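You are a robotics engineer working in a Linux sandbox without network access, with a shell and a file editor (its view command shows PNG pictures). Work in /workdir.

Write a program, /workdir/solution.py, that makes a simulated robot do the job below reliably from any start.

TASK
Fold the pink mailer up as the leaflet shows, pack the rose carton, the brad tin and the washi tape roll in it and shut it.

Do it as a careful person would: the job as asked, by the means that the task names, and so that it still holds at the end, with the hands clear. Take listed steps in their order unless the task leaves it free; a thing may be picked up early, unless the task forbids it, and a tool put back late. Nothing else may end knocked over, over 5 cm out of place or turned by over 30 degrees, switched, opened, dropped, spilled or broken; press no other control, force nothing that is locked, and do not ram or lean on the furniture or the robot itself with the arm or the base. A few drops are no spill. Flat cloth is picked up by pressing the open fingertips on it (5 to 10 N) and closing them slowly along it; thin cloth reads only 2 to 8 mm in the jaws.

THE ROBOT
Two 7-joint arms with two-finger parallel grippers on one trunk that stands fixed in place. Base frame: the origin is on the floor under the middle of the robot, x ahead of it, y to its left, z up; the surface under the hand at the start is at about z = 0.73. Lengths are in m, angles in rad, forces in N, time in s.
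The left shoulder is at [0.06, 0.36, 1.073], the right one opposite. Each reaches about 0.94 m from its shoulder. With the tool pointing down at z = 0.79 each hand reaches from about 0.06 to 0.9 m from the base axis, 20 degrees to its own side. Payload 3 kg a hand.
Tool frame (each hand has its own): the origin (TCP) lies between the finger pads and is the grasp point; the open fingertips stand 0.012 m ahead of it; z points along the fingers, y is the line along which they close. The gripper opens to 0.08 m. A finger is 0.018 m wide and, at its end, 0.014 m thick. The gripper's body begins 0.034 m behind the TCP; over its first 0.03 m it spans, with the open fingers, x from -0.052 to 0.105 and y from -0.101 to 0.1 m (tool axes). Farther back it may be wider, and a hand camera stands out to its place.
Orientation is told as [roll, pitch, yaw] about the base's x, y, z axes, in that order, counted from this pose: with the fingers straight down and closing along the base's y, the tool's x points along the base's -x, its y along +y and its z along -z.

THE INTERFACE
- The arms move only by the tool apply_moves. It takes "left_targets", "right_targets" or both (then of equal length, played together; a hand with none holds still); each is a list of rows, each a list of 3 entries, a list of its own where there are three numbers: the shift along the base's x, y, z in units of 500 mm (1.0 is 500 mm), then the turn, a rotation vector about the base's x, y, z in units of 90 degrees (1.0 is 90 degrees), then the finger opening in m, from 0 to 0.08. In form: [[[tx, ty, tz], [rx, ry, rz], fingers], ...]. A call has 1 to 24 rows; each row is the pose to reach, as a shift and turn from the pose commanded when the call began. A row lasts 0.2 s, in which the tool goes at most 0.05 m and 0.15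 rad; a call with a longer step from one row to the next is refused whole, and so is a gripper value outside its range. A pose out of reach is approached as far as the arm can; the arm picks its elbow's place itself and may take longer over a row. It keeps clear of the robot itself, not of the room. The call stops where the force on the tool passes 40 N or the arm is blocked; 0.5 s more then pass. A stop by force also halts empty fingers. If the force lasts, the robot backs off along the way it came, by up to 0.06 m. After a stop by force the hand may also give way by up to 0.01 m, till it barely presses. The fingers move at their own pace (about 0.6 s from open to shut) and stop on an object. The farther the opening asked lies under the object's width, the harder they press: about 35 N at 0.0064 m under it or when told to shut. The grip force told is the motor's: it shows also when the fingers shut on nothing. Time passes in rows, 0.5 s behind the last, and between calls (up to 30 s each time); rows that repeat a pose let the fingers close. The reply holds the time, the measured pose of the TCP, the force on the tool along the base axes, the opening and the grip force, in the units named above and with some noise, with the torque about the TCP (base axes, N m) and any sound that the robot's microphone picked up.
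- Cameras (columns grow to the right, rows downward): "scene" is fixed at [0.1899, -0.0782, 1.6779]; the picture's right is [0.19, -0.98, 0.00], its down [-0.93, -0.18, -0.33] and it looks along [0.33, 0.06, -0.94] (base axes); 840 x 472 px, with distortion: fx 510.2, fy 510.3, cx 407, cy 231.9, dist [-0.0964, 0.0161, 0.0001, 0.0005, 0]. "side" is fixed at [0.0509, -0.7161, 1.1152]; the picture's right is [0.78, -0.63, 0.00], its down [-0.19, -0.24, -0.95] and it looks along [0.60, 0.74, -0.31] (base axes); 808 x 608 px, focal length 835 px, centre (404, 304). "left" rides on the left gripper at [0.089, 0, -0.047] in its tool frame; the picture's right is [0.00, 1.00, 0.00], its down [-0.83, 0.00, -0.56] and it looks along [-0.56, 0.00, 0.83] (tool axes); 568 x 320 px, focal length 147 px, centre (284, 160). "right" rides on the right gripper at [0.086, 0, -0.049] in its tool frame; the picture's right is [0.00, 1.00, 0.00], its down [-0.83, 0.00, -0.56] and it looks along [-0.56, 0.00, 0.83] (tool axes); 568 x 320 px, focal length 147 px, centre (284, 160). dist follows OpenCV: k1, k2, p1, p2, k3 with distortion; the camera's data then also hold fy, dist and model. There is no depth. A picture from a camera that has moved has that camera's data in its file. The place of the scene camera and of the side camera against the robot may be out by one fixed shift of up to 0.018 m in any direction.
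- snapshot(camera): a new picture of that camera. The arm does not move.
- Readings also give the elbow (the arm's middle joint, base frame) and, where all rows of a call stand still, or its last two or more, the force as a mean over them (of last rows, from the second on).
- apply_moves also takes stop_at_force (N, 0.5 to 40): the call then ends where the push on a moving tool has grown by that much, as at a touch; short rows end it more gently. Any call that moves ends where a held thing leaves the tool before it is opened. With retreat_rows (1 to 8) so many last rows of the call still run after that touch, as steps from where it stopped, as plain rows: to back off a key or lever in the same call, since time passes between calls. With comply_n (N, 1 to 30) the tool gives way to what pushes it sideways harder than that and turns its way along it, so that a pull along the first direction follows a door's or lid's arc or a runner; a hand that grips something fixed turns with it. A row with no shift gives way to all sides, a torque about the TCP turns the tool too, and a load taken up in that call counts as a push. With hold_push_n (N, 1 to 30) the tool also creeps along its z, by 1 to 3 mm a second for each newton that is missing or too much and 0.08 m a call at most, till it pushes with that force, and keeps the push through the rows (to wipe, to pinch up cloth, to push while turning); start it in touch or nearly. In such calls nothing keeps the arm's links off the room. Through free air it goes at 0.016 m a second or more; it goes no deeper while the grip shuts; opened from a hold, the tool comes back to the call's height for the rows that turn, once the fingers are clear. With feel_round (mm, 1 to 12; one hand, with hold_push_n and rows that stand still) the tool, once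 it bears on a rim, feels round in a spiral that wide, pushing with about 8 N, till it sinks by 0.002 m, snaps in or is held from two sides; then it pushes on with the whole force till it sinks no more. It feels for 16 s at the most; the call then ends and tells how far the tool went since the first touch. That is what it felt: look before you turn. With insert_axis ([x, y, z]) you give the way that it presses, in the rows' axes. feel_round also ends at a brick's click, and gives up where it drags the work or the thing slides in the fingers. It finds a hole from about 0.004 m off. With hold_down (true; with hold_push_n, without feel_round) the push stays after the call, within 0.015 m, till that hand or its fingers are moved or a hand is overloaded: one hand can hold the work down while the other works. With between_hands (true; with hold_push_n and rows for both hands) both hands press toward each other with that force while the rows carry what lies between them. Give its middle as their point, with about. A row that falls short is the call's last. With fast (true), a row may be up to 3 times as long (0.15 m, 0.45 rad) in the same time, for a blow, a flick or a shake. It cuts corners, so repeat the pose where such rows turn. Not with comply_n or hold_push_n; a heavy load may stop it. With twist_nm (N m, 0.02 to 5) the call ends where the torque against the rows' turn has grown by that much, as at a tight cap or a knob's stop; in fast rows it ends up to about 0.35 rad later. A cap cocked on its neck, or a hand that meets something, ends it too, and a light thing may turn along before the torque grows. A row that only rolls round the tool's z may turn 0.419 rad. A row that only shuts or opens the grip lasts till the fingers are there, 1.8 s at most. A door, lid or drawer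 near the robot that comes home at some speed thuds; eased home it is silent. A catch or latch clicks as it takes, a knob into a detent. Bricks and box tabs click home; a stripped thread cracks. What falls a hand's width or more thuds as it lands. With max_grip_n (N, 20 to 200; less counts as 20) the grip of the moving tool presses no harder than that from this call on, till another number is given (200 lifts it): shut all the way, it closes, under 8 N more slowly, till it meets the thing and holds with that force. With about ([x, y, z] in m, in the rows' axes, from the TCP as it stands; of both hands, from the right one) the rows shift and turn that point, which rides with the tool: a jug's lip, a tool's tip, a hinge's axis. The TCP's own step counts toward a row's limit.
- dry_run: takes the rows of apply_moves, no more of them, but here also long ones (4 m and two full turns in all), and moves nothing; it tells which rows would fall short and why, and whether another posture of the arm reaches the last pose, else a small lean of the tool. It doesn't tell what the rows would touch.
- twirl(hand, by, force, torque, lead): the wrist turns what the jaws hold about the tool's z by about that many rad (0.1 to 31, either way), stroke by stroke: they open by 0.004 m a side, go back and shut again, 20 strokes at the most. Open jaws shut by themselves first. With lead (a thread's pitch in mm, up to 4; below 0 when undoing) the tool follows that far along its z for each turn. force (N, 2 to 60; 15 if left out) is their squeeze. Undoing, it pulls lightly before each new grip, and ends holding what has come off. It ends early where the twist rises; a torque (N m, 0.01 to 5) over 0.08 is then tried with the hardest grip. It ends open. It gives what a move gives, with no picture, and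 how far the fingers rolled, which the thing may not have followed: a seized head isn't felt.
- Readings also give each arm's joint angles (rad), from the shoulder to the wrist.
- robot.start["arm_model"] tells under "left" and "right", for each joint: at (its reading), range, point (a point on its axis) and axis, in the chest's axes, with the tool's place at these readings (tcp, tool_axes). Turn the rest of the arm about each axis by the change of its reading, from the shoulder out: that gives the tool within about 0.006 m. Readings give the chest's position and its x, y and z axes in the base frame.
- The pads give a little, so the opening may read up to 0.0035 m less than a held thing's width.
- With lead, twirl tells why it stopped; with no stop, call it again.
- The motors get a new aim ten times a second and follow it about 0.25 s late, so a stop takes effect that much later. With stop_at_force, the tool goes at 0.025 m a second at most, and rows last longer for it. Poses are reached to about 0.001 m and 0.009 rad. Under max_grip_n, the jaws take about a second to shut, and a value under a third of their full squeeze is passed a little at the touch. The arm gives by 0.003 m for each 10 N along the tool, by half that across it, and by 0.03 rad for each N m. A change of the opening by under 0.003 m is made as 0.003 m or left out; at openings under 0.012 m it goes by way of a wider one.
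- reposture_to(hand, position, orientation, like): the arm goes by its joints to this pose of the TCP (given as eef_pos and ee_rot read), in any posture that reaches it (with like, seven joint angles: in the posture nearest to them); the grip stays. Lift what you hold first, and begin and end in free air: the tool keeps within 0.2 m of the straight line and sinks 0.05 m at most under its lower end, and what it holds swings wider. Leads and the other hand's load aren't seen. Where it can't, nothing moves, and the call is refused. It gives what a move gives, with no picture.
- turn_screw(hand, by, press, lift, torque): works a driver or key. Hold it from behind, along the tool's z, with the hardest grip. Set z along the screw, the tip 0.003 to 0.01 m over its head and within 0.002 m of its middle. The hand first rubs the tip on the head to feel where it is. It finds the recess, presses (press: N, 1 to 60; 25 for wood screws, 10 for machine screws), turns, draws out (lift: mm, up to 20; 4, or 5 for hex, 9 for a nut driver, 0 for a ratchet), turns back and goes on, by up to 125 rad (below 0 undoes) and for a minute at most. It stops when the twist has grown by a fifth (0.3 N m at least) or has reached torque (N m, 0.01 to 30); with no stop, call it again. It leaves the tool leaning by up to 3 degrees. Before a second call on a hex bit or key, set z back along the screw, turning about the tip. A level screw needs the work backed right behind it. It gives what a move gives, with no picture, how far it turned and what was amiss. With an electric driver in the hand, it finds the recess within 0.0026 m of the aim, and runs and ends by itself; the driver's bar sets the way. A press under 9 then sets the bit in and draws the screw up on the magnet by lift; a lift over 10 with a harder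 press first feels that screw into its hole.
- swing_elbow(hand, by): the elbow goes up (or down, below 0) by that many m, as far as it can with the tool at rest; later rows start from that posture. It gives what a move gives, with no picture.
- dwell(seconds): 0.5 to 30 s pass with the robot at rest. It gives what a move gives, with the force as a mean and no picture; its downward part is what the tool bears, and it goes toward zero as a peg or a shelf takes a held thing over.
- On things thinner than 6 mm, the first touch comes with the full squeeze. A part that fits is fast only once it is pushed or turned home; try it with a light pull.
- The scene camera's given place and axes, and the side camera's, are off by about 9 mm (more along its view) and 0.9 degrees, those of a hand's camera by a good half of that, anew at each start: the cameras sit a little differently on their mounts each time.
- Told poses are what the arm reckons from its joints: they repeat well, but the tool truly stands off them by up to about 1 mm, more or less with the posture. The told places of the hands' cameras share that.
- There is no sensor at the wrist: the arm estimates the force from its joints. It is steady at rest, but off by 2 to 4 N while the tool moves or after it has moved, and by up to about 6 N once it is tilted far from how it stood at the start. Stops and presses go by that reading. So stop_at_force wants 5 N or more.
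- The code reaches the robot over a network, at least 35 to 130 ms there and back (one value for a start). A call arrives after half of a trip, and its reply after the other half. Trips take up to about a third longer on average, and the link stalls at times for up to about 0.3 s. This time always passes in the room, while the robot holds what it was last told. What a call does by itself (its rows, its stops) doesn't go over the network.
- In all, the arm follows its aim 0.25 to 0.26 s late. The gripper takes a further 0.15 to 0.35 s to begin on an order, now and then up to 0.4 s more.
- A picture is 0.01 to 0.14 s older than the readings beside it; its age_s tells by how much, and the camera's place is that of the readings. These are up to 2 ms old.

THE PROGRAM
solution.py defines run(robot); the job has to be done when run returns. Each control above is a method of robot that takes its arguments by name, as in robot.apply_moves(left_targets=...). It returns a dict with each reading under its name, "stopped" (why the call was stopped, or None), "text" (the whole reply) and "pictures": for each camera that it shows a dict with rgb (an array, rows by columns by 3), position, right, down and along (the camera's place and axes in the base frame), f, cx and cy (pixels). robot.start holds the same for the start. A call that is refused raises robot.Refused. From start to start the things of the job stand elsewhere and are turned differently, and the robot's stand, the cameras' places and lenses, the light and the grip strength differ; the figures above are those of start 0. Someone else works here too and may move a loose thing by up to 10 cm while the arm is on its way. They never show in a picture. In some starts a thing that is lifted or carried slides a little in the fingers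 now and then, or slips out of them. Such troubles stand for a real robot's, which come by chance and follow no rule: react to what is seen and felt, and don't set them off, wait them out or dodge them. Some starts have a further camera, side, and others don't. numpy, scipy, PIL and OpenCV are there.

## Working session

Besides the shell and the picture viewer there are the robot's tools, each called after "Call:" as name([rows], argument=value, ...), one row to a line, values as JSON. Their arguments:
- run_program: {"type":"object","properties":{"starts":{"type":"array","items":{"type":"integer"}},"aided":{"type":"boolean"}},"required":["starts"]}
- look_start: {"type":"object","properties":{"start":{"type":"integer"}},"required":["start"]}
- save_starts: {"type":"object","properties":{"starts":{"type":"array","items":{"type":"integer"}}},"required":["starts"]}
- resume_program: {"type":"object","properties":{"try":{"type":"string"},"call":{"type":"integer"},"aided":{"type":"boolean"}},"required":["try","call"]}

Start 0 reads:
clock: 0.0
left_eef_pos: [0.5092, 0.2218, 1.0493]
left_ee_rot: [0.0, 0.002, 0.002]
left_ft_force: [0.0, 0.0, 0.0]
left_ft_torque: [0.0, 0.0, 0.0]
left_opening: 0.08
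left_grasp_force: 0.1
left_joint angles: [0.182, -0.206, 0.113, 2.36, 0.028, 0.988, 0.279]
left_elbow: [0.0731, 0.3479, 1.3989]
right_eef_pos: [0.5713, -0.3187, 1.0674]
right_ee_rot: [0.002, -0.002, -0.002]
right_ft_force: [0.0, 0.0, 0.0]
right_ft_torque: [0.0, 0.0, 0.0]
right_opening: 0.08
right_grasp_force: 0.1
right_joint angles: [0.024, -0.098, 0.054, 2.194, 0.009, 1.044, 0.077]
right_elbow: [0.1111, -0.3541, 1.3961]
chest position: [0.0, 0.0, 1.0731]
chest axes: [[1.0, 0.0, 0.0], [0.0, 1.0, 0.0], [0.0, 0.0, 1.0]]
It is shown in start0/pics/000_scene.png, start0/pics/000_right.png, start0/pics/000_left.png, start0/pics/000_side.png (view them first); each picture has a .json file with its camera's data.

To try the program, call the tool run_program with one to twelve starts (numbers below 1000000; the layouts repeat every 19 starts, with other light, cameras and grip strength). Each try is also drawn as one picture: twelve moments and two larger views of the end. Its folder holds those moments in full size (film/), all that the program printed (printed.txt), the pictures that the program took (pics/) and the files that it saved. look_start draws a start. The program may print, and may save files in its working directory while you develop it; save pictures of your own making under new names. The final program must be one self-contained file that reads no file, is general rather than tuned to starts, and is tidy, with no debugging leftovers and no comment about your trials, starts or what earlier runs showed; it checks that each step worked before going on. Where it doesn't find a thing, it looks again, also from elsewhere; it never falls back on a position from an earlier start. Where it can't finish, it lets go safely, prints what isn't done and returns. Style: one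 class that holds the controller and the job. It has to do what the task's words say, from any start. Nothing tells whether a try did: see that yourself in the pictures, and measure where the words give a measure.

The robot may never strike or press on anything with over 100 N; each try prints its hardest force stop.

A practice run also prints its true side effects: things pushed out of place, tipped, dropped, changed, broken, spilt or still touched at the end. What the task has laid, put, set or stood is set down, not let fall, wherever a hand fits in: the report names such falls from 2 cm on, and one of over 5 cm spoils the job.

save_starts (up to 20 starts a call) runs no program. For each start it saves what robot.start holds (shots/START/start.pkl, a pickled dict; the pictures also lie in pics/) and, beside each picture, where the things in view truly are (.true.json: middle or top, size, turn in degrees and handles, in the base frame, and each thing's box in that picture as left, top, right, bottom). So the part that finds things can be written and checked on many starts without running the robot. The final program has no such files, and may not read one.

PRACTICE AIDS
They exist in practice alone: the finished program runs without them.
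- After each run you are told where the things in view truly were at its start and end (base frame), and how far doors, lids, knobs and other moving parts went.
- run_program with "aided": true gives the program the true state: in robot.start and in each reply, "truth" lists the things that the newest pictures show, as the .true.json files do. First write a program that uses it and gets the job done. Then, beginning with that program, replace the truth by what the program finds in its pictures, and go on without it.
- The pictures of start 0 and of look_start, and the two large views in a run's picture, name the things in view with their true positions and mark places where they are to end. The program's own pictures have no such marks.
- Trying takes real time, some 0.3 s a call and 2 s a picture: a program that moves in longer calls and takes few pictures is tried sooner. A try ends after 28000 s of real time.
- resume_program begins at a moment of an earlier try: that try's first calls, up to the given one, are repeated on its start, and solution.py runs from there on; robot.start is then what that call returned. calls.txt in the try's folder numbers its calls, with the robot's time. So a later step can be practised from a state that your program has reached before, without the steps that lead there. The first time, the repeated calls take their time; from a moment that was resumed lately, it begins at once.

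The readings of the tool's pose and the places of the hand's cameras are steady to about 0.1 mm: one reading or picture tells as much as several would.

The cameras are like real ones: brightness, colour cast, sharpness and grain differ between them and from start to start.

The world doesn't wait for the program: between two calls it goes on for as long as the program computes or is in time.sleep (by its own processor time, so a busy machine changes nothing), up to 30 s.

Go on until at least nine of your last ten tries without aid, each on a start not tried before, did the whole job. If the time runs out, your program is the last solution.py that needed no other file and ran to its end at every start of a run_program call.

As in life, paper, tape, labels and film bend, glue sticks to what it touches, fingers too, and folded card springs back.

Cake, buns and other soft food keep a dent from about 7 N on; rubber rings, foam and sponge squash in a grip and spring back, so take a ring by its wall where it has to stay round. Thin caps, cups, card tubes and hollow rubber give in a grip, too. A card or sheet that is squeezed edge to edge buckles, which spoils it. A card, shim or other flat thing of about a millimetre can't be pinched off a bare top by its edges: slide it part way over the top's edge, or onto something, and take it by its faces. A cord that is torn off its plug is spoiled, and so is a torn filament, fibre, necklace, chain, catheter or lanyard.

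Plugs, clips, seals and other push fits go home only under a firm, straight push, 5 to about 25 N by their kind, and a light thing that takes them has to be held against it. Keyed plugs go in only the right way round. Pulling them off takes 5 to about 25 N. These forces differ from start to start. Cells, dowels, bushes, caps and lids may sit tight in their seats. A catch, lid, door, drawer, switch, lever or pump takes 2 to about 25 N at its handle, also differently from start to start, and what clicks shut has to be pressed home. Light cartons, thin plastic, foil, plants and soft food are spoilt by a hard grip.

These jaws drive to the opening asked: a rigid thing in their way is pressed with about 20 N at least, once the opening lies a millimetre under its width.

```bash
cd /workdir; ls -laR . | head -50; cat start0/pics/*.json; nproc; free -g; python3 -c "import cv2, scipy, numpy; print(cv2.__version__, scipy.__version__, numpy.__version__)"
```

```text
.:
total 16
drwxr-xr-x  4 agent agent 4096 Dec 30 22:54 .
drwxr-xr-x 22 root  root  4096 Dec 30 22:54 ..
drwxr-xr-x  2 agent agent 4096 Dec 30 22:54 pics
drwxr-xr-x  3 agent agent 4096 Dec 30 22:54 start0

./pics:
total 8
drwxr-xr-x 2 agent agent 4096 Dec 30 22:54 .
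drwxr-xr-x 4 agent agent 4096 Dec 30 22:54 ..

./start0:
total 12
drwxr-xr-x 3 agent agent 4096 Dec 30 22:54 .
drwxr-xr-x 4 agent agent 4096 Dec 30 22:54 ..
drwxr-xr-x 2 agent agent 4096 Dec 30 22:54 pics

./start0/pics:
total 1716
drwxr-xr-x 2 agent agent   4096 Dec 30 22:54 .
drwxr-xr-x 3 agent agent   4096 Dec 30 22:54 ..
-rw-r--r-- 1 agent agent    193 Jan  1  1970 000_left.json
-rw-r--r-- 1 agent agent 239630 Jan  1  1970 000_left.png
-rw-r--r-- 1 agent agent    197 Jan  1  1970 000_right.json
-rw-r--r-- 1 agent agent 285877 Jan  1  1970 000_right.png
-rw-r--r-- 1 agent agent    277 Jan  1  1970 000_scene.json
-rw-r--r-- 1 agent agent 582435 Jan  1  1970 000_scene.png
-rw-r--r-- 1 agent agent    195 Jan  1  1970 000_side.json
-rw-r--r-- 1 agent agent 616644 Jan  1  1970 000_side.png
{"position": [0.4196, 0.221, 1.0962], "right": [-0.0035, 1.0, -0.0003], "down": [0.827, 0.0032, 0.5622], "along": [0.5622, 0.0017, -0.827], "f": 146.8, "cx": 284.0, "cy": 160.0, "age_s": 0.048}{"position": [0.4864, -0.3186, 1.1162], "right": [-0.0002, 1.0, 0.0017], "down": [0.8256, -0.0008, 0.5644], "along": [0.5644, 0.0015, -0.8255], "f": 146.8, "cx": 284.0, "cy": 160.0, "age_s": 0.023}{"position": [0.1899, -0.0782, 1.6779], "right": [0.1893, -0.9819, 0.0], "down": [-0.9263, -0.1786, -0.3317], "along": [0.3257, 0.0628, -0.9434], "f": 510.2, "cx": 407.0, "cy": 231.9, "fy": 510.3, "dist": [-0.0964, 0.0161, 0.0001, 0.0005, 0], "model": "radial", "age_s": 0.052}{"position": [0.0509, -0.7161, 1.1152], "right": [0.7782, -0.628, 0.0], "down": [-0.1942, -0.2407, -0.951], "along": [0.5972, 0.74, -0.3093], "f": 835.2, "cx": 404.0, "cy": 304.0, "age_s": 0.068}2
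               total        used        free      shared  buff/cache   available
Mem:               3           0           3           0           0           3
Swap:              0           0           0
4.12.0 1.16.1 2.3.5
```

View /workdir/start0/pics/000_scene.png

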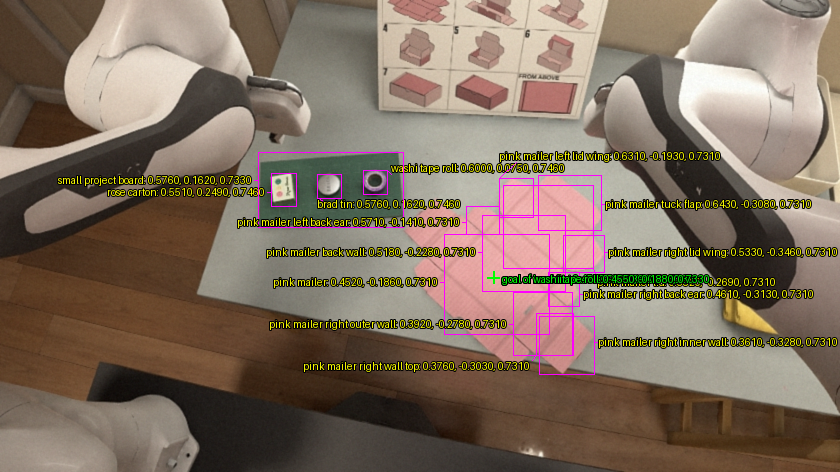

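View /workdir/start0/pics/000_right.png

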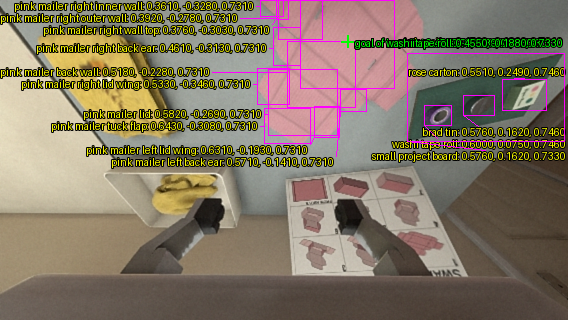

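View /workdir/start0/pics/000_left.png

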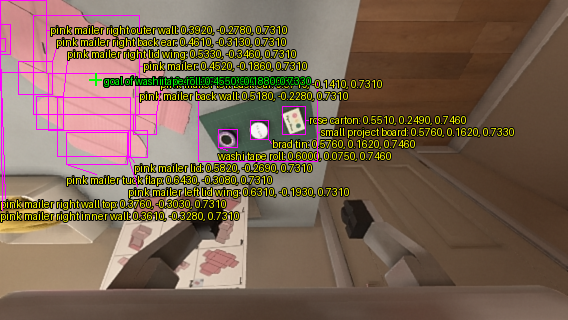

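View /workdir/start0/pics/000_side.png

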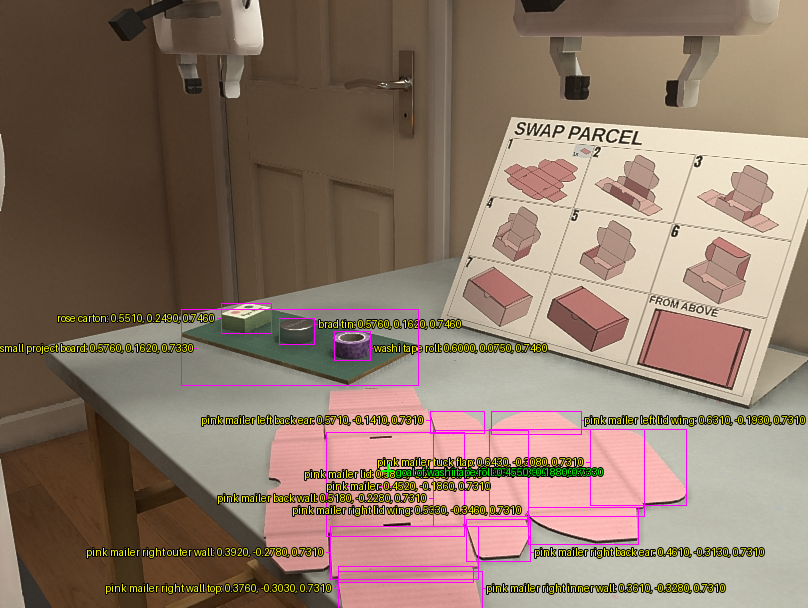

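Call:
save_starts(starts=[0,1,2,3,4,5,6,7,8,9,10,11,12,13,14,15,16,17,18])

```text
shots/0: start.pkl, pics/000_scene.true.json, pics/000_right.true.json, pics/000_left.true.json, pics/000_side.true.json
shots/1: start.pkl, pics/000_scene.true.json, pics/000_right.true.json, pics/000_left.true.json, pics/000_side.true.json
shots/2: start.pkl, pics/000_scene.true.json, pics/000_right.true.json, pics/000_left.true.json, pics/000_side.true.json
shots/3: start.pkl, pics/000_scene.true.json, pics/000_right.true.json, pics/000_left.true.json, pics/000_side.true.json
shots/4: start.pkl, pics/000_scene.true.json, pics/000_right.true.json, pics/000_left.true.json, pics/000_side.true.json
shots/5: start.pkl, pics/000_scene.true.json, pics/000_right.true.json, pics/000_left.true.json, pics/000_side.true.json
shots/6: start.pkl, pics/000_scene.true.json, pics/000_right.true.json, pics/000_left.true.json, pics/000_side.true.json
shots/7: start.pkl, pics/000_scene.true.json, pics/000_right.true.json, pics/000_left.true.json, pics/000_side.true.json
shots/8: start.pkl, pics/000_scene.true.json, pics/000_right.true.json, pics/000_left.true.json, pics/000_side.true.json
shots/9: start.pkl, pics/000_scene.true.json, pics/000_right.true.json, pics/000_left.true.json, pics/000_side.true.json
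shots/10: start.pkl, pics/000_scene.true.json, pics/000_right.true.json, pics/000_left.true.json, pics/000_side.true.json
shots/11: start.pkl, pics/000_scene.true.json, pics/000_right.true.json, pics/000_left.true.json, pics/000_side.true.json
shots/12: start.pkl, pics/000_scene.true.json, pics/000_right.true.json, pics/000_left.true.json, pics/000_side.true.json
shots/13: start.pkl, pics/000_scene.true.json, pics/000_right.true.json, pics/000_left.true.json, pics/000_side.true.json
shots/14: start.pkl, pics/000_scene.true.json, pics/000_right.true.json, pics/000_left.true.json, pics/000_side.true.json
shots/15: start.pkl, pics/000_scene.true.json, pics/000_right.true.json, pics/000_left.true.json, pics/000_side.true.json
shots/16: start.pkl, pics/000_scene.true.json, pics/000_right.true.json, pics/000_left.true.json, pics/000_side.true.json
shots/17: start.pkl, pics/000_scene.true.json, pics/000_right.true.json, pics/000_left.true.json, pics/000_side.true.json
shots/18: start.pkl, pics/000_scene.true.json, pics/000_right.true.json, pics/000_left.true.json, pics/000_side.true.json
```

```bash
cd /workdir; ls -R shots | head -40; ls pics | head
```

```text
shots:
0
1
10
11
12
13
14
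15
16
17
18
2
3
4
5
6
7
8
9

shots/0:
pics
start.pkl

shots/0/pics:
000_left.json
000_left.png
000_left.true.json
000_right.json
000_right.png
000_right.true.json
000_scene.json
000_scene.png
000_scene.true.json
000_side.json
000_side.png
000_side.true.json

shots/1:
```

```bash
cd /workdir; cat shots/0/pics/000_scene.true.json; echo; python3 - <<'E'
import pickle
d=pickle.load(open('shots/0/start.pkl','rb'))
for k,v in d.items():
    if k=='pictures':
        for c,p in v.items(): print(c,{a:(b.shape if hasattr(b,'shape') and b.ndim>1 else b) for a,b in p.items()})
    else: print(k,v)
E
```

```text
{"time_s": 0.0, "things": [{"name": "pink mailer", "centre": [0.452, -0.186, 0.731], "size": [0.166, 0.103, 0.003], "yaw": -123.0, "tilt": 0, "foot_top_z": [0.73, 0.733], "box": [444, 234, 549, 334]}, {"name": "rose carton", "centre": [0.551, 0.249, 0.746], "size": [0.054, 0.04, 0.021], "yaw": 22.0, "tilt": 0, "foot_top_z": [0.736, 0.757], "box": [271, 173, 296, 206]}, {"name": "pink mailer inside", "top": [0.455, -0.188, 0.733], "size": [0.122, 0.076], "yaw": -123.0}, {"name": "brad tin", "centre": [0.576, 0.162, 0.746], "size": [0.044, 0.044, 0.02], "yaw": 16.0, "tilt": 0, "foot_top_z": [0.736, 0.756], "box": [317, 174, 341, 198]}, {"name": "washi tape roll", "centre": [0.6, 0.075, 0.746], "size": [0.044, 0.044, 0.02], "yaw": 16.0, "tilt": 0, "foot_top_z": [0.736, 0.756], "box": [363, 170, 387, 194]}, {"name": "small project board", "centre": [0.576, 0.162, 0.733], "size": [0.14, 0.28, 0.006], "yaw": 16.0, "tilt": 0, "foot_top_z": [0.73, 0.736], "box": [258, 152, 403, 227]}, {"name": "pink mailer right lid wing", "centre": [0.533, -0.346, 0.731], "handles": [[0.533, -0.366, 0.731]], "moves": "turns", "axis": [-0.84, 0.54, 0.0], "pivot": [0.541, -0.329, 0.731], "now": 0.0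, "shut_open": [90.0, 0.0], "box": [563, 235, 604, 272]}, {"name": "pink mailer lid", "centre": [0.582, -0.269, 0.731], "moves": "turns", "axis": [-0.54, -0.84, 0.0], "pivot": [0.54, -0.242, 0.731], "now": -0.0, "shut_open": [90.0, 0.0], "box": [503, 185, 593, 268]}, {"name": "pink mailer tuck flap", "centre": [0.643, -0.308, 0.731], "handles": [[0.656, -0.316, 0.731]], "moves": "turns", "axis": [-0.54, -0.84, 0.0], "pivot": [0.624, -0.296, 0.731], "now": -0.0, "shut_open": [90.0, 0.0], "box": [538, 175, 601, 230]}, {"name": "pink mailer back wall", "centre": [0.518, -0.228, 0.731], "moves": "turns", "axis": [-0.54, -0.84, 0.0], "pivot": [0.495, -0.213, 0.731], "now": -0.0, "shut_open": [90.0, 0.0], "box": [482, 215, 565, 291]}, {"name": "pink mailer right back ear", "centre": [0.461, -0.313, 0.731], "handles": [[0.448, -0.325, 0.731]], "moves": "turns", "axis": [-0.84, 0.54, 0.0], "pivot": [0.475, -0.295, 0.731], "now": 0.0, "shut_open": [90.0, 0.0], "box": [548, 272, 579, 306]}, {"name": "pink mailer left lid wing", "centre": [0.631, -0.193, 0.731], "handles": [[0.65, -0.184, 0.731]], "moves": "turns", "axis": [0.84, -0.54, 0.0], "pivot": [0.619, -0.207, 0.731], "now": 0.0, "shut_open": [90.0, 0.0], "box": [499, 178, 533, 217]}, {"name": "pink mailer left back ear", "centre": [0.571, -0.141, 0.731], "handles": [[0.577, -0.124, 0.731]], "moves": "turns", "axis": [0.84, -0.54, 0.0], "pivot": [0.561, -0.161, 0.731], "now": 0.0, "shut_open": [90.0, 0.0], "box": [466, 206, 499, 234]}, {"name": "pink mailer right outer wall", "centre": [0.392, -0.278, 0.731], "moves": "turns", "axis": [-0.84, 0.54, 0.0], "pivot": [0.407, -0.256, 0.731], "now": -0.0, "shut_open": [90.0, 0.0], "box": [513, 292, 572, 355]}, {"name": "pink mailer right wall top", "centre": [0.376, -0.303, 0.731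], "moves": "turns", "axis": [-0.84, 0.54, 0.0], "pivot": [0.378, -0.3, 0.731], "now": -0.0, "shut_open": [90.0, 0.0], "box": [536, 313, 573, 355]}, {"name": "pink mailer right inner wall", "centre": [0.361, -0.328, 0.731], "handles": [[0.351, -0.343, 0.731]], "moves": "turns", "axis": [-0.84, 0.54, 0.0], "pivot": [0.374, -0.306, 0.731], "now": -0.0, "shut_open": [90.0, 0.0], "box": [539, 316, 594, 374]}]}
stopped None
text clock: 0.0
left_eef_pos: [0.5092, 0.2218, 1.0493]
left_ee_rot: [0.0, 0.002, 0.002]
left_ft_force: [0.0, 0.0, 0.0]
left_ft_torque: [0.0, 0.0, 0.0]
left_opening: 0.08
left_grasp_force: 0.1
left_joint angles: [0.182, -0.206, 0.113, 2.36, 0.028, 0.988, 0.279]
left_elbow: [0.0731, 0.3479, 1.3989]
right_eef_pos: [0.5713, -0.3187, 1.0674]
right_ee_rot: [0.002, -0.002, -0.002]
right_ft_force: [0.0, 0.0, 0.0]
right_ft_torque: [0.0, 0.0, 0.0]
right_opening: 0.08
right_grasp_force: 0.1
right_joint angles: [0.024, -0.098, 0.054, 2.194, 0.009, 1.044, 0.077]
right_elbow: [0.1111, -0.3541, 1.3961]
chest position: [0.0, 0.0, 1.0731]
chest axes: [[1.0, 0.0, 0.0], [0.0, 1.0, 0.0], [0.0, 0.0, 1.0]]
clock 0.0
left_eef_pos [0.5092, 0.2218, 1.0493]
left_ee_rot [0.0, 0.002, 0.002]
left_ft_force [0.0, 0.0, 0.0]
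left_ft_torque [0.0, 0.0, 0.0]
left_opening 0.08
left_grasp_force 0.1
left_joint angles [0.182, -0.206, 0.113, 2.36, 0.028, 0.988, 0.279]
left_elbow [0.0731, 0.3479, 1.3989]
right_eef_pos [0.5713, -0.3187, 1.0674]
right_ee_rot [0.002, -0.002, -0.002]
right_ft_force [0.0, 0.0, 0.0]
right_ft_torque [0.0, 0.0, 0.0]
right_opening 0.08
right_grasp_force 0.1
right_joint angles [0.024, -0.098, 0.054, 2.194, 0.009, 1.044, 0.077]
right_elbow [0.1111, -0.3541, 1.3961]
chest position [0.0, 0.0, 1.0731]
chest axes [[1.0, 0.0, 0.0], [0.0, 1.0, 0.0], [0.0, 0.0, 1.0]]
scene {'position': array([ 0.1899, -0.0782,  1.6779]), 'right': array([ 0.1893, -0.9819,  0.    ]), 'down': array([-0.9263, -0.1786, -0.3317]), 'along': array([ 0.3257,  0.0628, -0.9434]), 'f': 510.2, 'cx': 407.0, 'cy': 231.9, 'fy': 510.3, 'dist': array([-0.0964,  0.0161,  0.0001,  0.0005,  0.    ]), 'model': 'radial', 'age_s': 0.052, 'rgb': (472, 840, 3)}
right {'position': array([ 0.4864, -0.3186,  1.1162]), 'right': array([-2.0e-04,  1.0e+00,  1.7e-03]), 'down': array([ 8.256e-01, -8.000e-04,  5.644e-01]), 'along': array([ 0.5644,  0.0015, -0.8255]), 'f': 146.8, 'cx': 284.0, 'cy': 160.0, 'age_s': 0.023, 'rgb': (320, 568, 3)}
left {'position': array([0.4196, 0.221 , 1.0962]), 'right': array([-3.5e-03,  1.0e+00, -3.0e-04]), 'down': array([0.827 , 0.0032, 0.5622]), 'along': array([ 0.5622,  0.0017, -0.827 ]), 'f': 146.8, 'cx': 284.0, 'cy': 160.0, 'age_s': 0.048, 'rgb': (320, 568, 3)}
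side {'position': array([ 0.0509, -0.7161,  1.1152]), 'right': array([ 0.7782, -0.628 ,  0.    ]), 'down': array([-0.1942, -0.2407, -0.951 ]), 'along': array([ 0.5972,  0.74  , -0.3093]), 'f': 835.2, 'cx': 404.0, 'cy': 304.0, 'age_s': 0.068, 'rgb': (608, 808, 3)}
arm_model {'left': {'at': [0.18186, -0.20665, 0.11292, 2.35951, 0.02793, 0.98855, 0.27873], 'range': [[-2.86234, 2.86234], [-1.72788, 1.72788], [-2.86234, 2.86234], [0.10472, 3.03687], [-2.86234, 2.86234], [-0.57596, 3.12414], [-3.64774, 2.07694]], 'point': [[0.06, 0.36, 0.0], [0.06, 0.36, 0.0], [-0.0038, 0.3717, 0.3093], [0.0734, 0.3481, 0.3261], [0.4248, 0.2457, 0.1835], [0.4248, 0.2457, 0.1835], [0.5093, 0.2217, 0.0764]], 'axis': [[0.0, 0.0, -1.0], [0.1809, 0.9835, 0.0], [0.2019, -0.0371, -0.9787], [0.2883, 0.9573, 0.0231], [-0.8029, 0.2285, 0.5506], [0.2736, 0.9618, -0.0001], [0.001, -0.0002, 1.0]], 'slides': [False, False, False, False, False, False, False], 'tcp': [0.5092, 0.2217, -0.0236], 'tool_axes': [[-1.0, -0.0015, 0.001], [-0.0015, 1.0, 0.0002], [-0.001, 0.0002, -1.0]]}, 'right': {'at': [0.02496, -0.09791, 0.05445, 2.19423, 0.00855, 1.04353, 0.07679], 'range': [[-2.86234, 2.86234], [-1.72788, 1.72788], [-2.86234, 2.86234], [0.10472, 3.03687], [-2.86234, 2.86234], [-0.57596, 3.12414], [-3.64774, 2.07694]], 'point': [[0.06, -0.36, 0.0], [0.06, -0.36, 0.0], [0.0291, -0.3608, 0.3145], [0.111, -0.3542, 0.3225], [0.4834, -0.3254, 0.2012], [0.4834, -0.3254, 0.2012], [0.5713, -0.3186, 0.0943]], 'axis': [[0.0, 0.0, 1.0], [-0.0249, 0.9997, 0.0], [-0.0978, -0.0024, 0.9952], [-0.0789, 0.9969, -0.0053], [0.8625, 0.0656, -0.5018], [-0.0746, 0.9972, 0.0021], [0.0014, 0.0022, -1.0]], 'slides': [False, False, False, False, False, False, False], 'tcp': [0.5714, -0.3184, -0.0057], 'tool_axes': [[-1.0, 0.0021, -0.0014],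 [0.002, 1.0, 0.0022], [0.0014, 0.0022, -1.0]]}}
```

View /workdir/shots/0/pics/000_side.png

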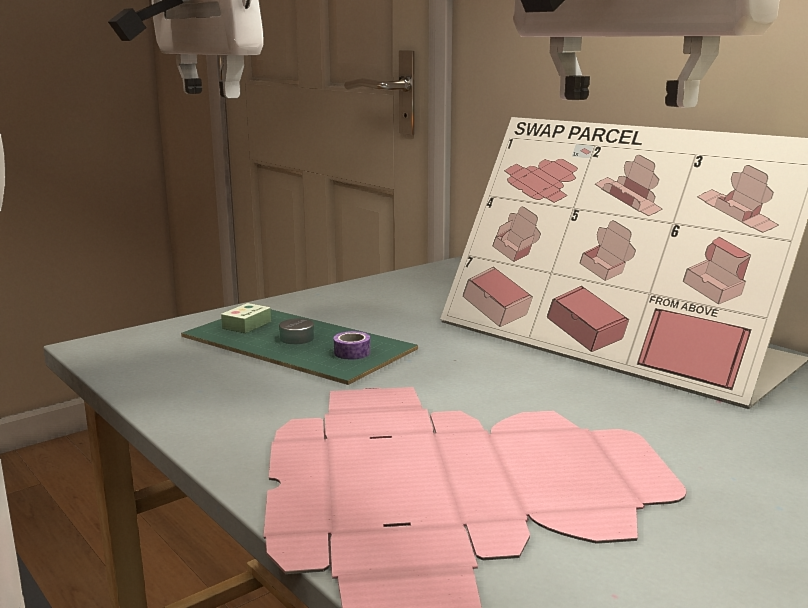

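View /workdir/shots/0/pics/000_scene.png

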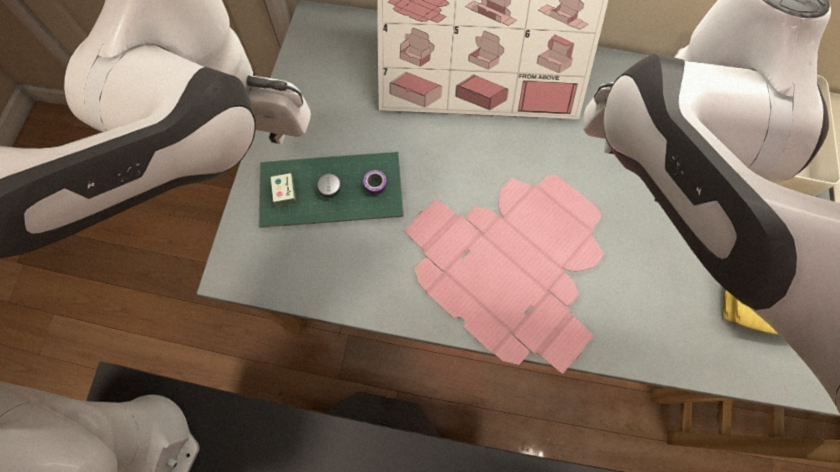

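```bash
cd /workdir; mkdir -p v; python3 - <<'E'
import cv2, numpy as np, json, glob
im=cv2.imread('shots/0/pics/000_side.png')
src=np.float32([[512,118],[830,140],[750,405],[442,320]])
dst=np.float32([[0,0],[1400,0],[1400,1050],[0,1050]])
H=cv2.getPerspectiveTransform(src,dst)
cv2.imwrite('v/leaf.png',cv2.warpPerspective(im,H,(1400,1050),flags=cv2.INTER_CUBIC))
ims=[cv2.imread(f'shots/{i}/pics/000_scene.png') for i in range(19)]
print([i.shape for i in ims])
ims=[cv2.resize(i,(630,354)) for i in ims]
for k,i in enumerate(ims): cv2.putText(i,str(k),(5,30),0,1,(0,255,255),2)
ims+= [np.zeros_like(ims[0])]*2
cv2.imwrite('v/all1.png',np.vstack([np.hstack(ims[r*3:r*3+3]) for r in range(0,3)]))
cv2.imwrite('v/all2.png',np.vstack([np.hstack(ims[r*3:r*3+3]) for r in range(3,7)]))
for i in range(19):
    T={}
    for f in glob.glob(f'shots/{i}/pics/*.true.json'):
        for t in json.load(open(f))['things']: T[t['name']]=t
    print(i,len(T))
    for n in T:
        if 'size' in T[n]: print('   ',n,T[n].get('centre',T[n].get('top')),T[n]['size'],T[n]['yaw'])
E
```

```text
[(472, 840, 3), (472, 840, 3), (472, 840, 3), (472, 840, 3), (472, 840, 3), (472, 840, 3), (472, 840, 3), (472, 840, 3), (472, 840, 3), (472, 840, 3), (472, 840, 3), (472, 840, 3), (472, 840, 3), (472, 840, 3), (472, 840, 3), (472, 840, 3), (472, 840, 3), (472, 840, 3), (472, 840, 3)]
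0 16
    pink mailer [0.452, -0.186, 0.731] [0.166, 0.103, 0.003] -123.0
    rose carton [0.551, 0.249, 0.746] [0.054, 0.04, 0.021] 22.0
    pink mailer inside [0.455, -0.188, 0.733] [0.122, 0.076] -123.0
    brad tin [0.576, 0.162, 0.746] [0.044, 0.044, 0.02] 16.0
    washi tape roll [0.6, 0.075, 0.746] [0.044, 0.044, 0.02] 16.0
    small project board [0.576, 0.162, 0.733] [0.14, 0.28, 0.006] 16.0
1 16
    pink mailer [0.561, -0.198, 0.731] [0.166, 0.103, 0.003] -61.0
    rose carton [0.611, 0.267, 0.746] [0.054, 0.04, 0.021] 56.0
    pink mailer inside [0.564, -0.196, 0.733] [0.122, 0.076] -61.0
    brad tin [0.68, 0.209, 0.746] [0.044, 0.044, 0.02] 50.0
    washi tape roll [0.748, 0.151, 0.746] [0.044, 0.044, 0.02] 50.0
    small project board [0.68, 0.209, 0.733] [0.14, 0.28, 0.006] 50.0
2 16
    pink mailer [0.393, -0.012, 0.731] [0.166, 0.103, 0.003] -97.0
    rose carton [0.567, 0.254, 0.746] [0.054, 0.04, 0.021] -95.0
    pink mailer inside [0.397, -0.012, 0.733] [0.122, 0.076] -97.0
    brad tin [0.479, 0.271, 0.746] [0.044, 0.044, 0.02] -101.0
    washi tape roll [0.39, 0.288, 0.746] [0.044, 0.044, 0.02] -101.0
    small project board [0.479, 0.271, 0.733] [0.14, 0.28, 0.006] -101.0
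    mailer leaflet [0.778, 0.091, 0.863] [0.42, 0.193, 0.265] -95.0
3 16
    pink mailer [0.376, -0.173, 0.731] [0.166, 0.103, 0.003] -69.0
    rose carton [0.463, 0.204, 0.746] [0.054, 0.04, 0.021] 60.0
    pink mailer inside [0.379, -0.171, 0.733] [0.122, 0.076] -69.0
    brad tin [0.536, 0.151, 0.746] [0.044, 0.044, 0.02] 54.0
    washi tape roll [0.608, 0.097, 0.746] [0.044, 0.044, 0.02] 54.0
    small project board [0.536, 0.151, 0.733] [0.14, 0.28, 0.006] 54.0
4 16
    pink mailer [0.571, -0.229, 0.731] [0.166, 0.103, 0.003] 133.0
    rose carton [0.667, 0.041, 0.746] [0.054, 0.04, 0.021] 173.0
    pink mailer inside [0.568, -0.231, 0.733] [0.122, 0.076] 133.0
    brad tin [0.687, 0.129, 0.746] [0.044, 0.044, 0.02] 167.0
    washi tape roll [0.706, 0.217, 0.746] [0.044, 0.044, 0.02] 167.0
    small project board [0.687, 0.129, 0.733] [0.14, 0.28, 0.006] 167.0
5 16
    pink mailer [0.463, -0.127, 0.731] [0.166, 0.103, 0.003] -36.0
    rose carton [0.619, 0.23, 0.746] [0.054, 0.04, 0.021] -84.0
    pink mailer inside [0.465, -0.124, 0.733] [0.122, 0.076] -36.0
    brad tin [0.529, 0.231, 0.746] [0.044, 0.044, 0.02] -90.0
    washi tape roll [0.439, 0.231, 0.746] [0.044, 0.044, 0.02] -90.0
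    small project board [0.529, 0.231, 0.733] [0.14, 0.28, 0.006] -90.0
6 16
    pink mailer [0.463, -0.129, 0.731] [0.166, 0.103, 0.003] -77.0
    rose carton [0.435, 0.184, 0.746] [0.054, 0.04, 0.021] 128.0
    pink mailer inside [0.467, -0.128, 0.733] [0.122, 0.076] -77.0
    brad tin [0.511, 0.231, 0.746] [0.044, 0.044, 0.02] 122.0
    washi tape roll [0.588, 0.279, 0.746] [0.044, 0.044, 0.02] 122.0
    small project board [0.511, 0.231, 0.733] [0.14, 0.28, 0.006] 122.0
7 16
    pink mailer [0.542, -0.197, 0.731] [0.166, 0.103, 0.003] -74.0
    rose carton [0.576, 0.264, 0.746] [0.054, 0.04, 0.021] 51.0
    pink mailer inside [0.545, -0.196, 0.733] [0.122, 0.076] -74.0
    brad tin [0.64, 0.201, 0.746] [0.044, 0.044, 0.02] 45.0
    washi tape roll [0.704, 0.137, 0.746] [0.044, 0.044, 0.02] 45.0
    small project board [0.64, 0.201, 0.733] [0.14, 0.28, 0.006] 45.0
8 16
    pink mailer [0.42, -0.23, 0.731] [0.166, 0.103, 0.003] -39.0
    rose carton [0.389, 0.141, 0.746] [0.054, 0.04, 0.021] 92.0
    pink mailer inside [0.422, -0.226, 0.733] [0.122, 0.076] -39.0
    brad tin [0.479, 0.134, 0.746] [0.044, 0.044, 0.02] 86.0
    washi tape roll [0.568, 0.127, 0.746] [0.044, 0.044, 0.02] 86.0
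    small project board [0.479, 0.134, 0.733] [0.14, 0.28, 0.006] 86.0
9 16
    pink mailer [0.523, -0.247, 0.731] [0.166, 0.103, 0.003] -114.0
    rose carton [0.543, 0.024, 0.746] [0.054, 0.04, 0.021] -174.0
    pink mailer inside [0.527, -0.249, 0.733] [0.122, 0.076] -114.0
    brad tin [0.544, 0.114, 0.746] [0.044, 0.044, 0.02] 180.0
    washi tape roll [0.544, 0.204, 0.746] [0.044, 0.044, 0.02] 180.0
    small project board [0.544, 0.114, 0.733] [0.14, 0.28, 0.006] 180.0
10 16
    pink mailer [0.334, -0.061, 0.731] [0.166, 0.103, 0.003] -78.0
    rose carton [0.476, 0.391, 0.746] [0.054, 0.04, 0.021] 4.0
    pink mailer inside [0.338, -0.06, 0.733] [0.122, 0.076] -78.0
    brad tin [0.472, 0.301, 0.746] [0.044, 0.044, 0.02] -2.0
    washi tape roll [0.468, 0.211, 0.746] [0.044, 0.044, 0.02] -2.0
    small project board [0.472, 0.301, 0.733] [0.14, 0.28, 0.006] -2.0
    mailer leaflet [0.756, -0.04, 0.863] [0.42, 0.193, 0.265] -84.0
11 16
    pink mailer [0.486, -0.184, 0.731] [0.166, 0.103, 0.003] 154.0
    rose carton [0.538, 0.083, 0.746] [0.054, 0.04, 0.021] -136.0
    pink mailer inside [0.484, -0.188, 0.733] [0.122, 0.076] 154.0
    brad tin [0.483, 0.154, 0.746] [0.044, 0.044, 0.02] -142.0
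    washi tape roll [0.428, 0.226, 0.746] [0.044, 0.044, 0.02] -142.0
    small project board [0.483, 0.154, 0.733] [0.14, 0.28, 0.006] -142.0
    mailer leaflet [0.888, -0.034, 0.863] [0.42, 0.193, 0.265] -99.0
12 16
    pink mailer [0.421, -0.175, 0.731] [0.166, 0.103, 0.003] -114.0
    rose carton [0.578, 0.179, 0.746] [0.054, 0.04, 0.021] -94.0
    pink mailer inside [0.425, -0.177, 0.733] [0.122, 0.076] -114.0
    brad tin [0.489, 0.194, 0.746] [0.044, 0.044, 0.02] -100.0
    washi tape roll [0.4, 0.209, 0.746] [0.044, 0.044, 0.02] -100.0
    small project board [0.489, 0.194, 0.733] [0.14, 0.28, 0.006] -100.0
13 16
    pink mailer [0.475, -0.059, 0.731] [0.166, 0.103, 0.003] -173.0
    rose carton [0.489, 0.405, 0.746] [0.054, 0.04, 0.021] -5.0
    pink mailer inside [0.476, -0.063, 0.733] [0.122, 0.076] -173.0
    brad tin [0.471, 0.317, 0.746] [0.044, 0.044, 0.02] -11.0
    washi tape roll [0.454, 0.229, 0.746] [0.044, 0.044, 0.02] -11.0
    small project board [0.471, 0.317, 0.733] [0.14, 0.28, 0.006] -11.0
14 16
    pink mailer [0.479, -0.14, 0.731] [0.166, 0.103, 0.003] -40.0
    rose carton [0.452, 0.185, 0.746] [0.054, 0.04, 0.021] 156.0
    pink mailer inside [0.482, -0.137, 0.733] [0.122, 0.076] -40.0
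    brad tin [0.497, 0.263, 0.746] [0.044, 0.044, 0.02] 150.0
    washi tape roll [0.542, 0.341, 0.746] [0.044, 0.044, 0.02] 150.0
    small project board [0.497, 0.263, 0.733] [0.14, 0.28, 0.006] 150.0
    mailer leaflet [0.872, -0.036, 0.863] [0.42, 0.193, 0.265] -88.0
15 16
    pink mailer [0.501, -0.248, 0.731] [0.166, 0.103, 0.003] -101.0
    rose carton [0.662, 0.045, 0.746] [0.054, 0.04, 0.021] -142.0
    pink mailer inside [0.505, -0.249, 0.733] [0.122, 0.076] -101.0
    brad tin [0.615, 0.121, 0.746] [0.044, 0.044, 0.02] -148.0
    washi tape roll [0.567, 0.198, 0.746] [0.044, 0.044, 0.02] -148.0
    small project board [0.615, 0.121, 0.733] [0.14, 0.28, 0.006] -148.0
16 16
    pink mailer [0.371, -0.012, 0.731] [0.166, 0.103, 0.003] -91.0
    rose carton [0.585, 0.293, 0.746] [0.054, 0.04, 0.021] -90.0
    pink mailer inside [0.375, -0.012, 0.733] [0.122, 0.076] -91.0
    brad tin [0.495, 0.302, 0.746] [0.044, 0.044, 0.02] -96.0
    washi tape roll [0.406, 0.311, 0.746] [0.044, 0.044, 0.02] -96.0
17 16
    pink mailer [0.426, -0.082, 0.731] [0.166, 0.103, 0.003] -173.0
    rose carton [0.472, 0.169, 0.746] [0.054, 0.04, 0.021] 177.0
    pink mailer inside [0.427, -0.086, 0.733] [0.122, 0.076] -173.0
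    brad tin [0.486, 0.258, 0.746] [0.044, 0.044, 0.02] 171.0
    washi tape roll [0.501, 0.347, 0.746] [0.044, 0.044, 0.02] 171.0
    small project board [0.486, 0.258, 0.733] [0.14, 0.28, 0.006] 171.0
18 16
    pink mailer [0.526, -0.192, 0.731] [0.166, 0.103, 0.003] -74.0
    rose carton [0.469, 0.194, 0.746] [0.054, 0.04, 0.021] 71.0
    pink mailer inside [0.53, -0.191, 0.733] [0.122, 0.076] -74.0
    brad tin [0.551, 0.156, 0.746] [0.044, 0.044, 0.02] 65.0
    washi tape roll [0.632, 0.118, 0.746] [0.044, 0.044, 0.02] 65.0
    small project board [0.551, 0.156, 0.733] [0.14, 0.28, 0.006] 65.0
```

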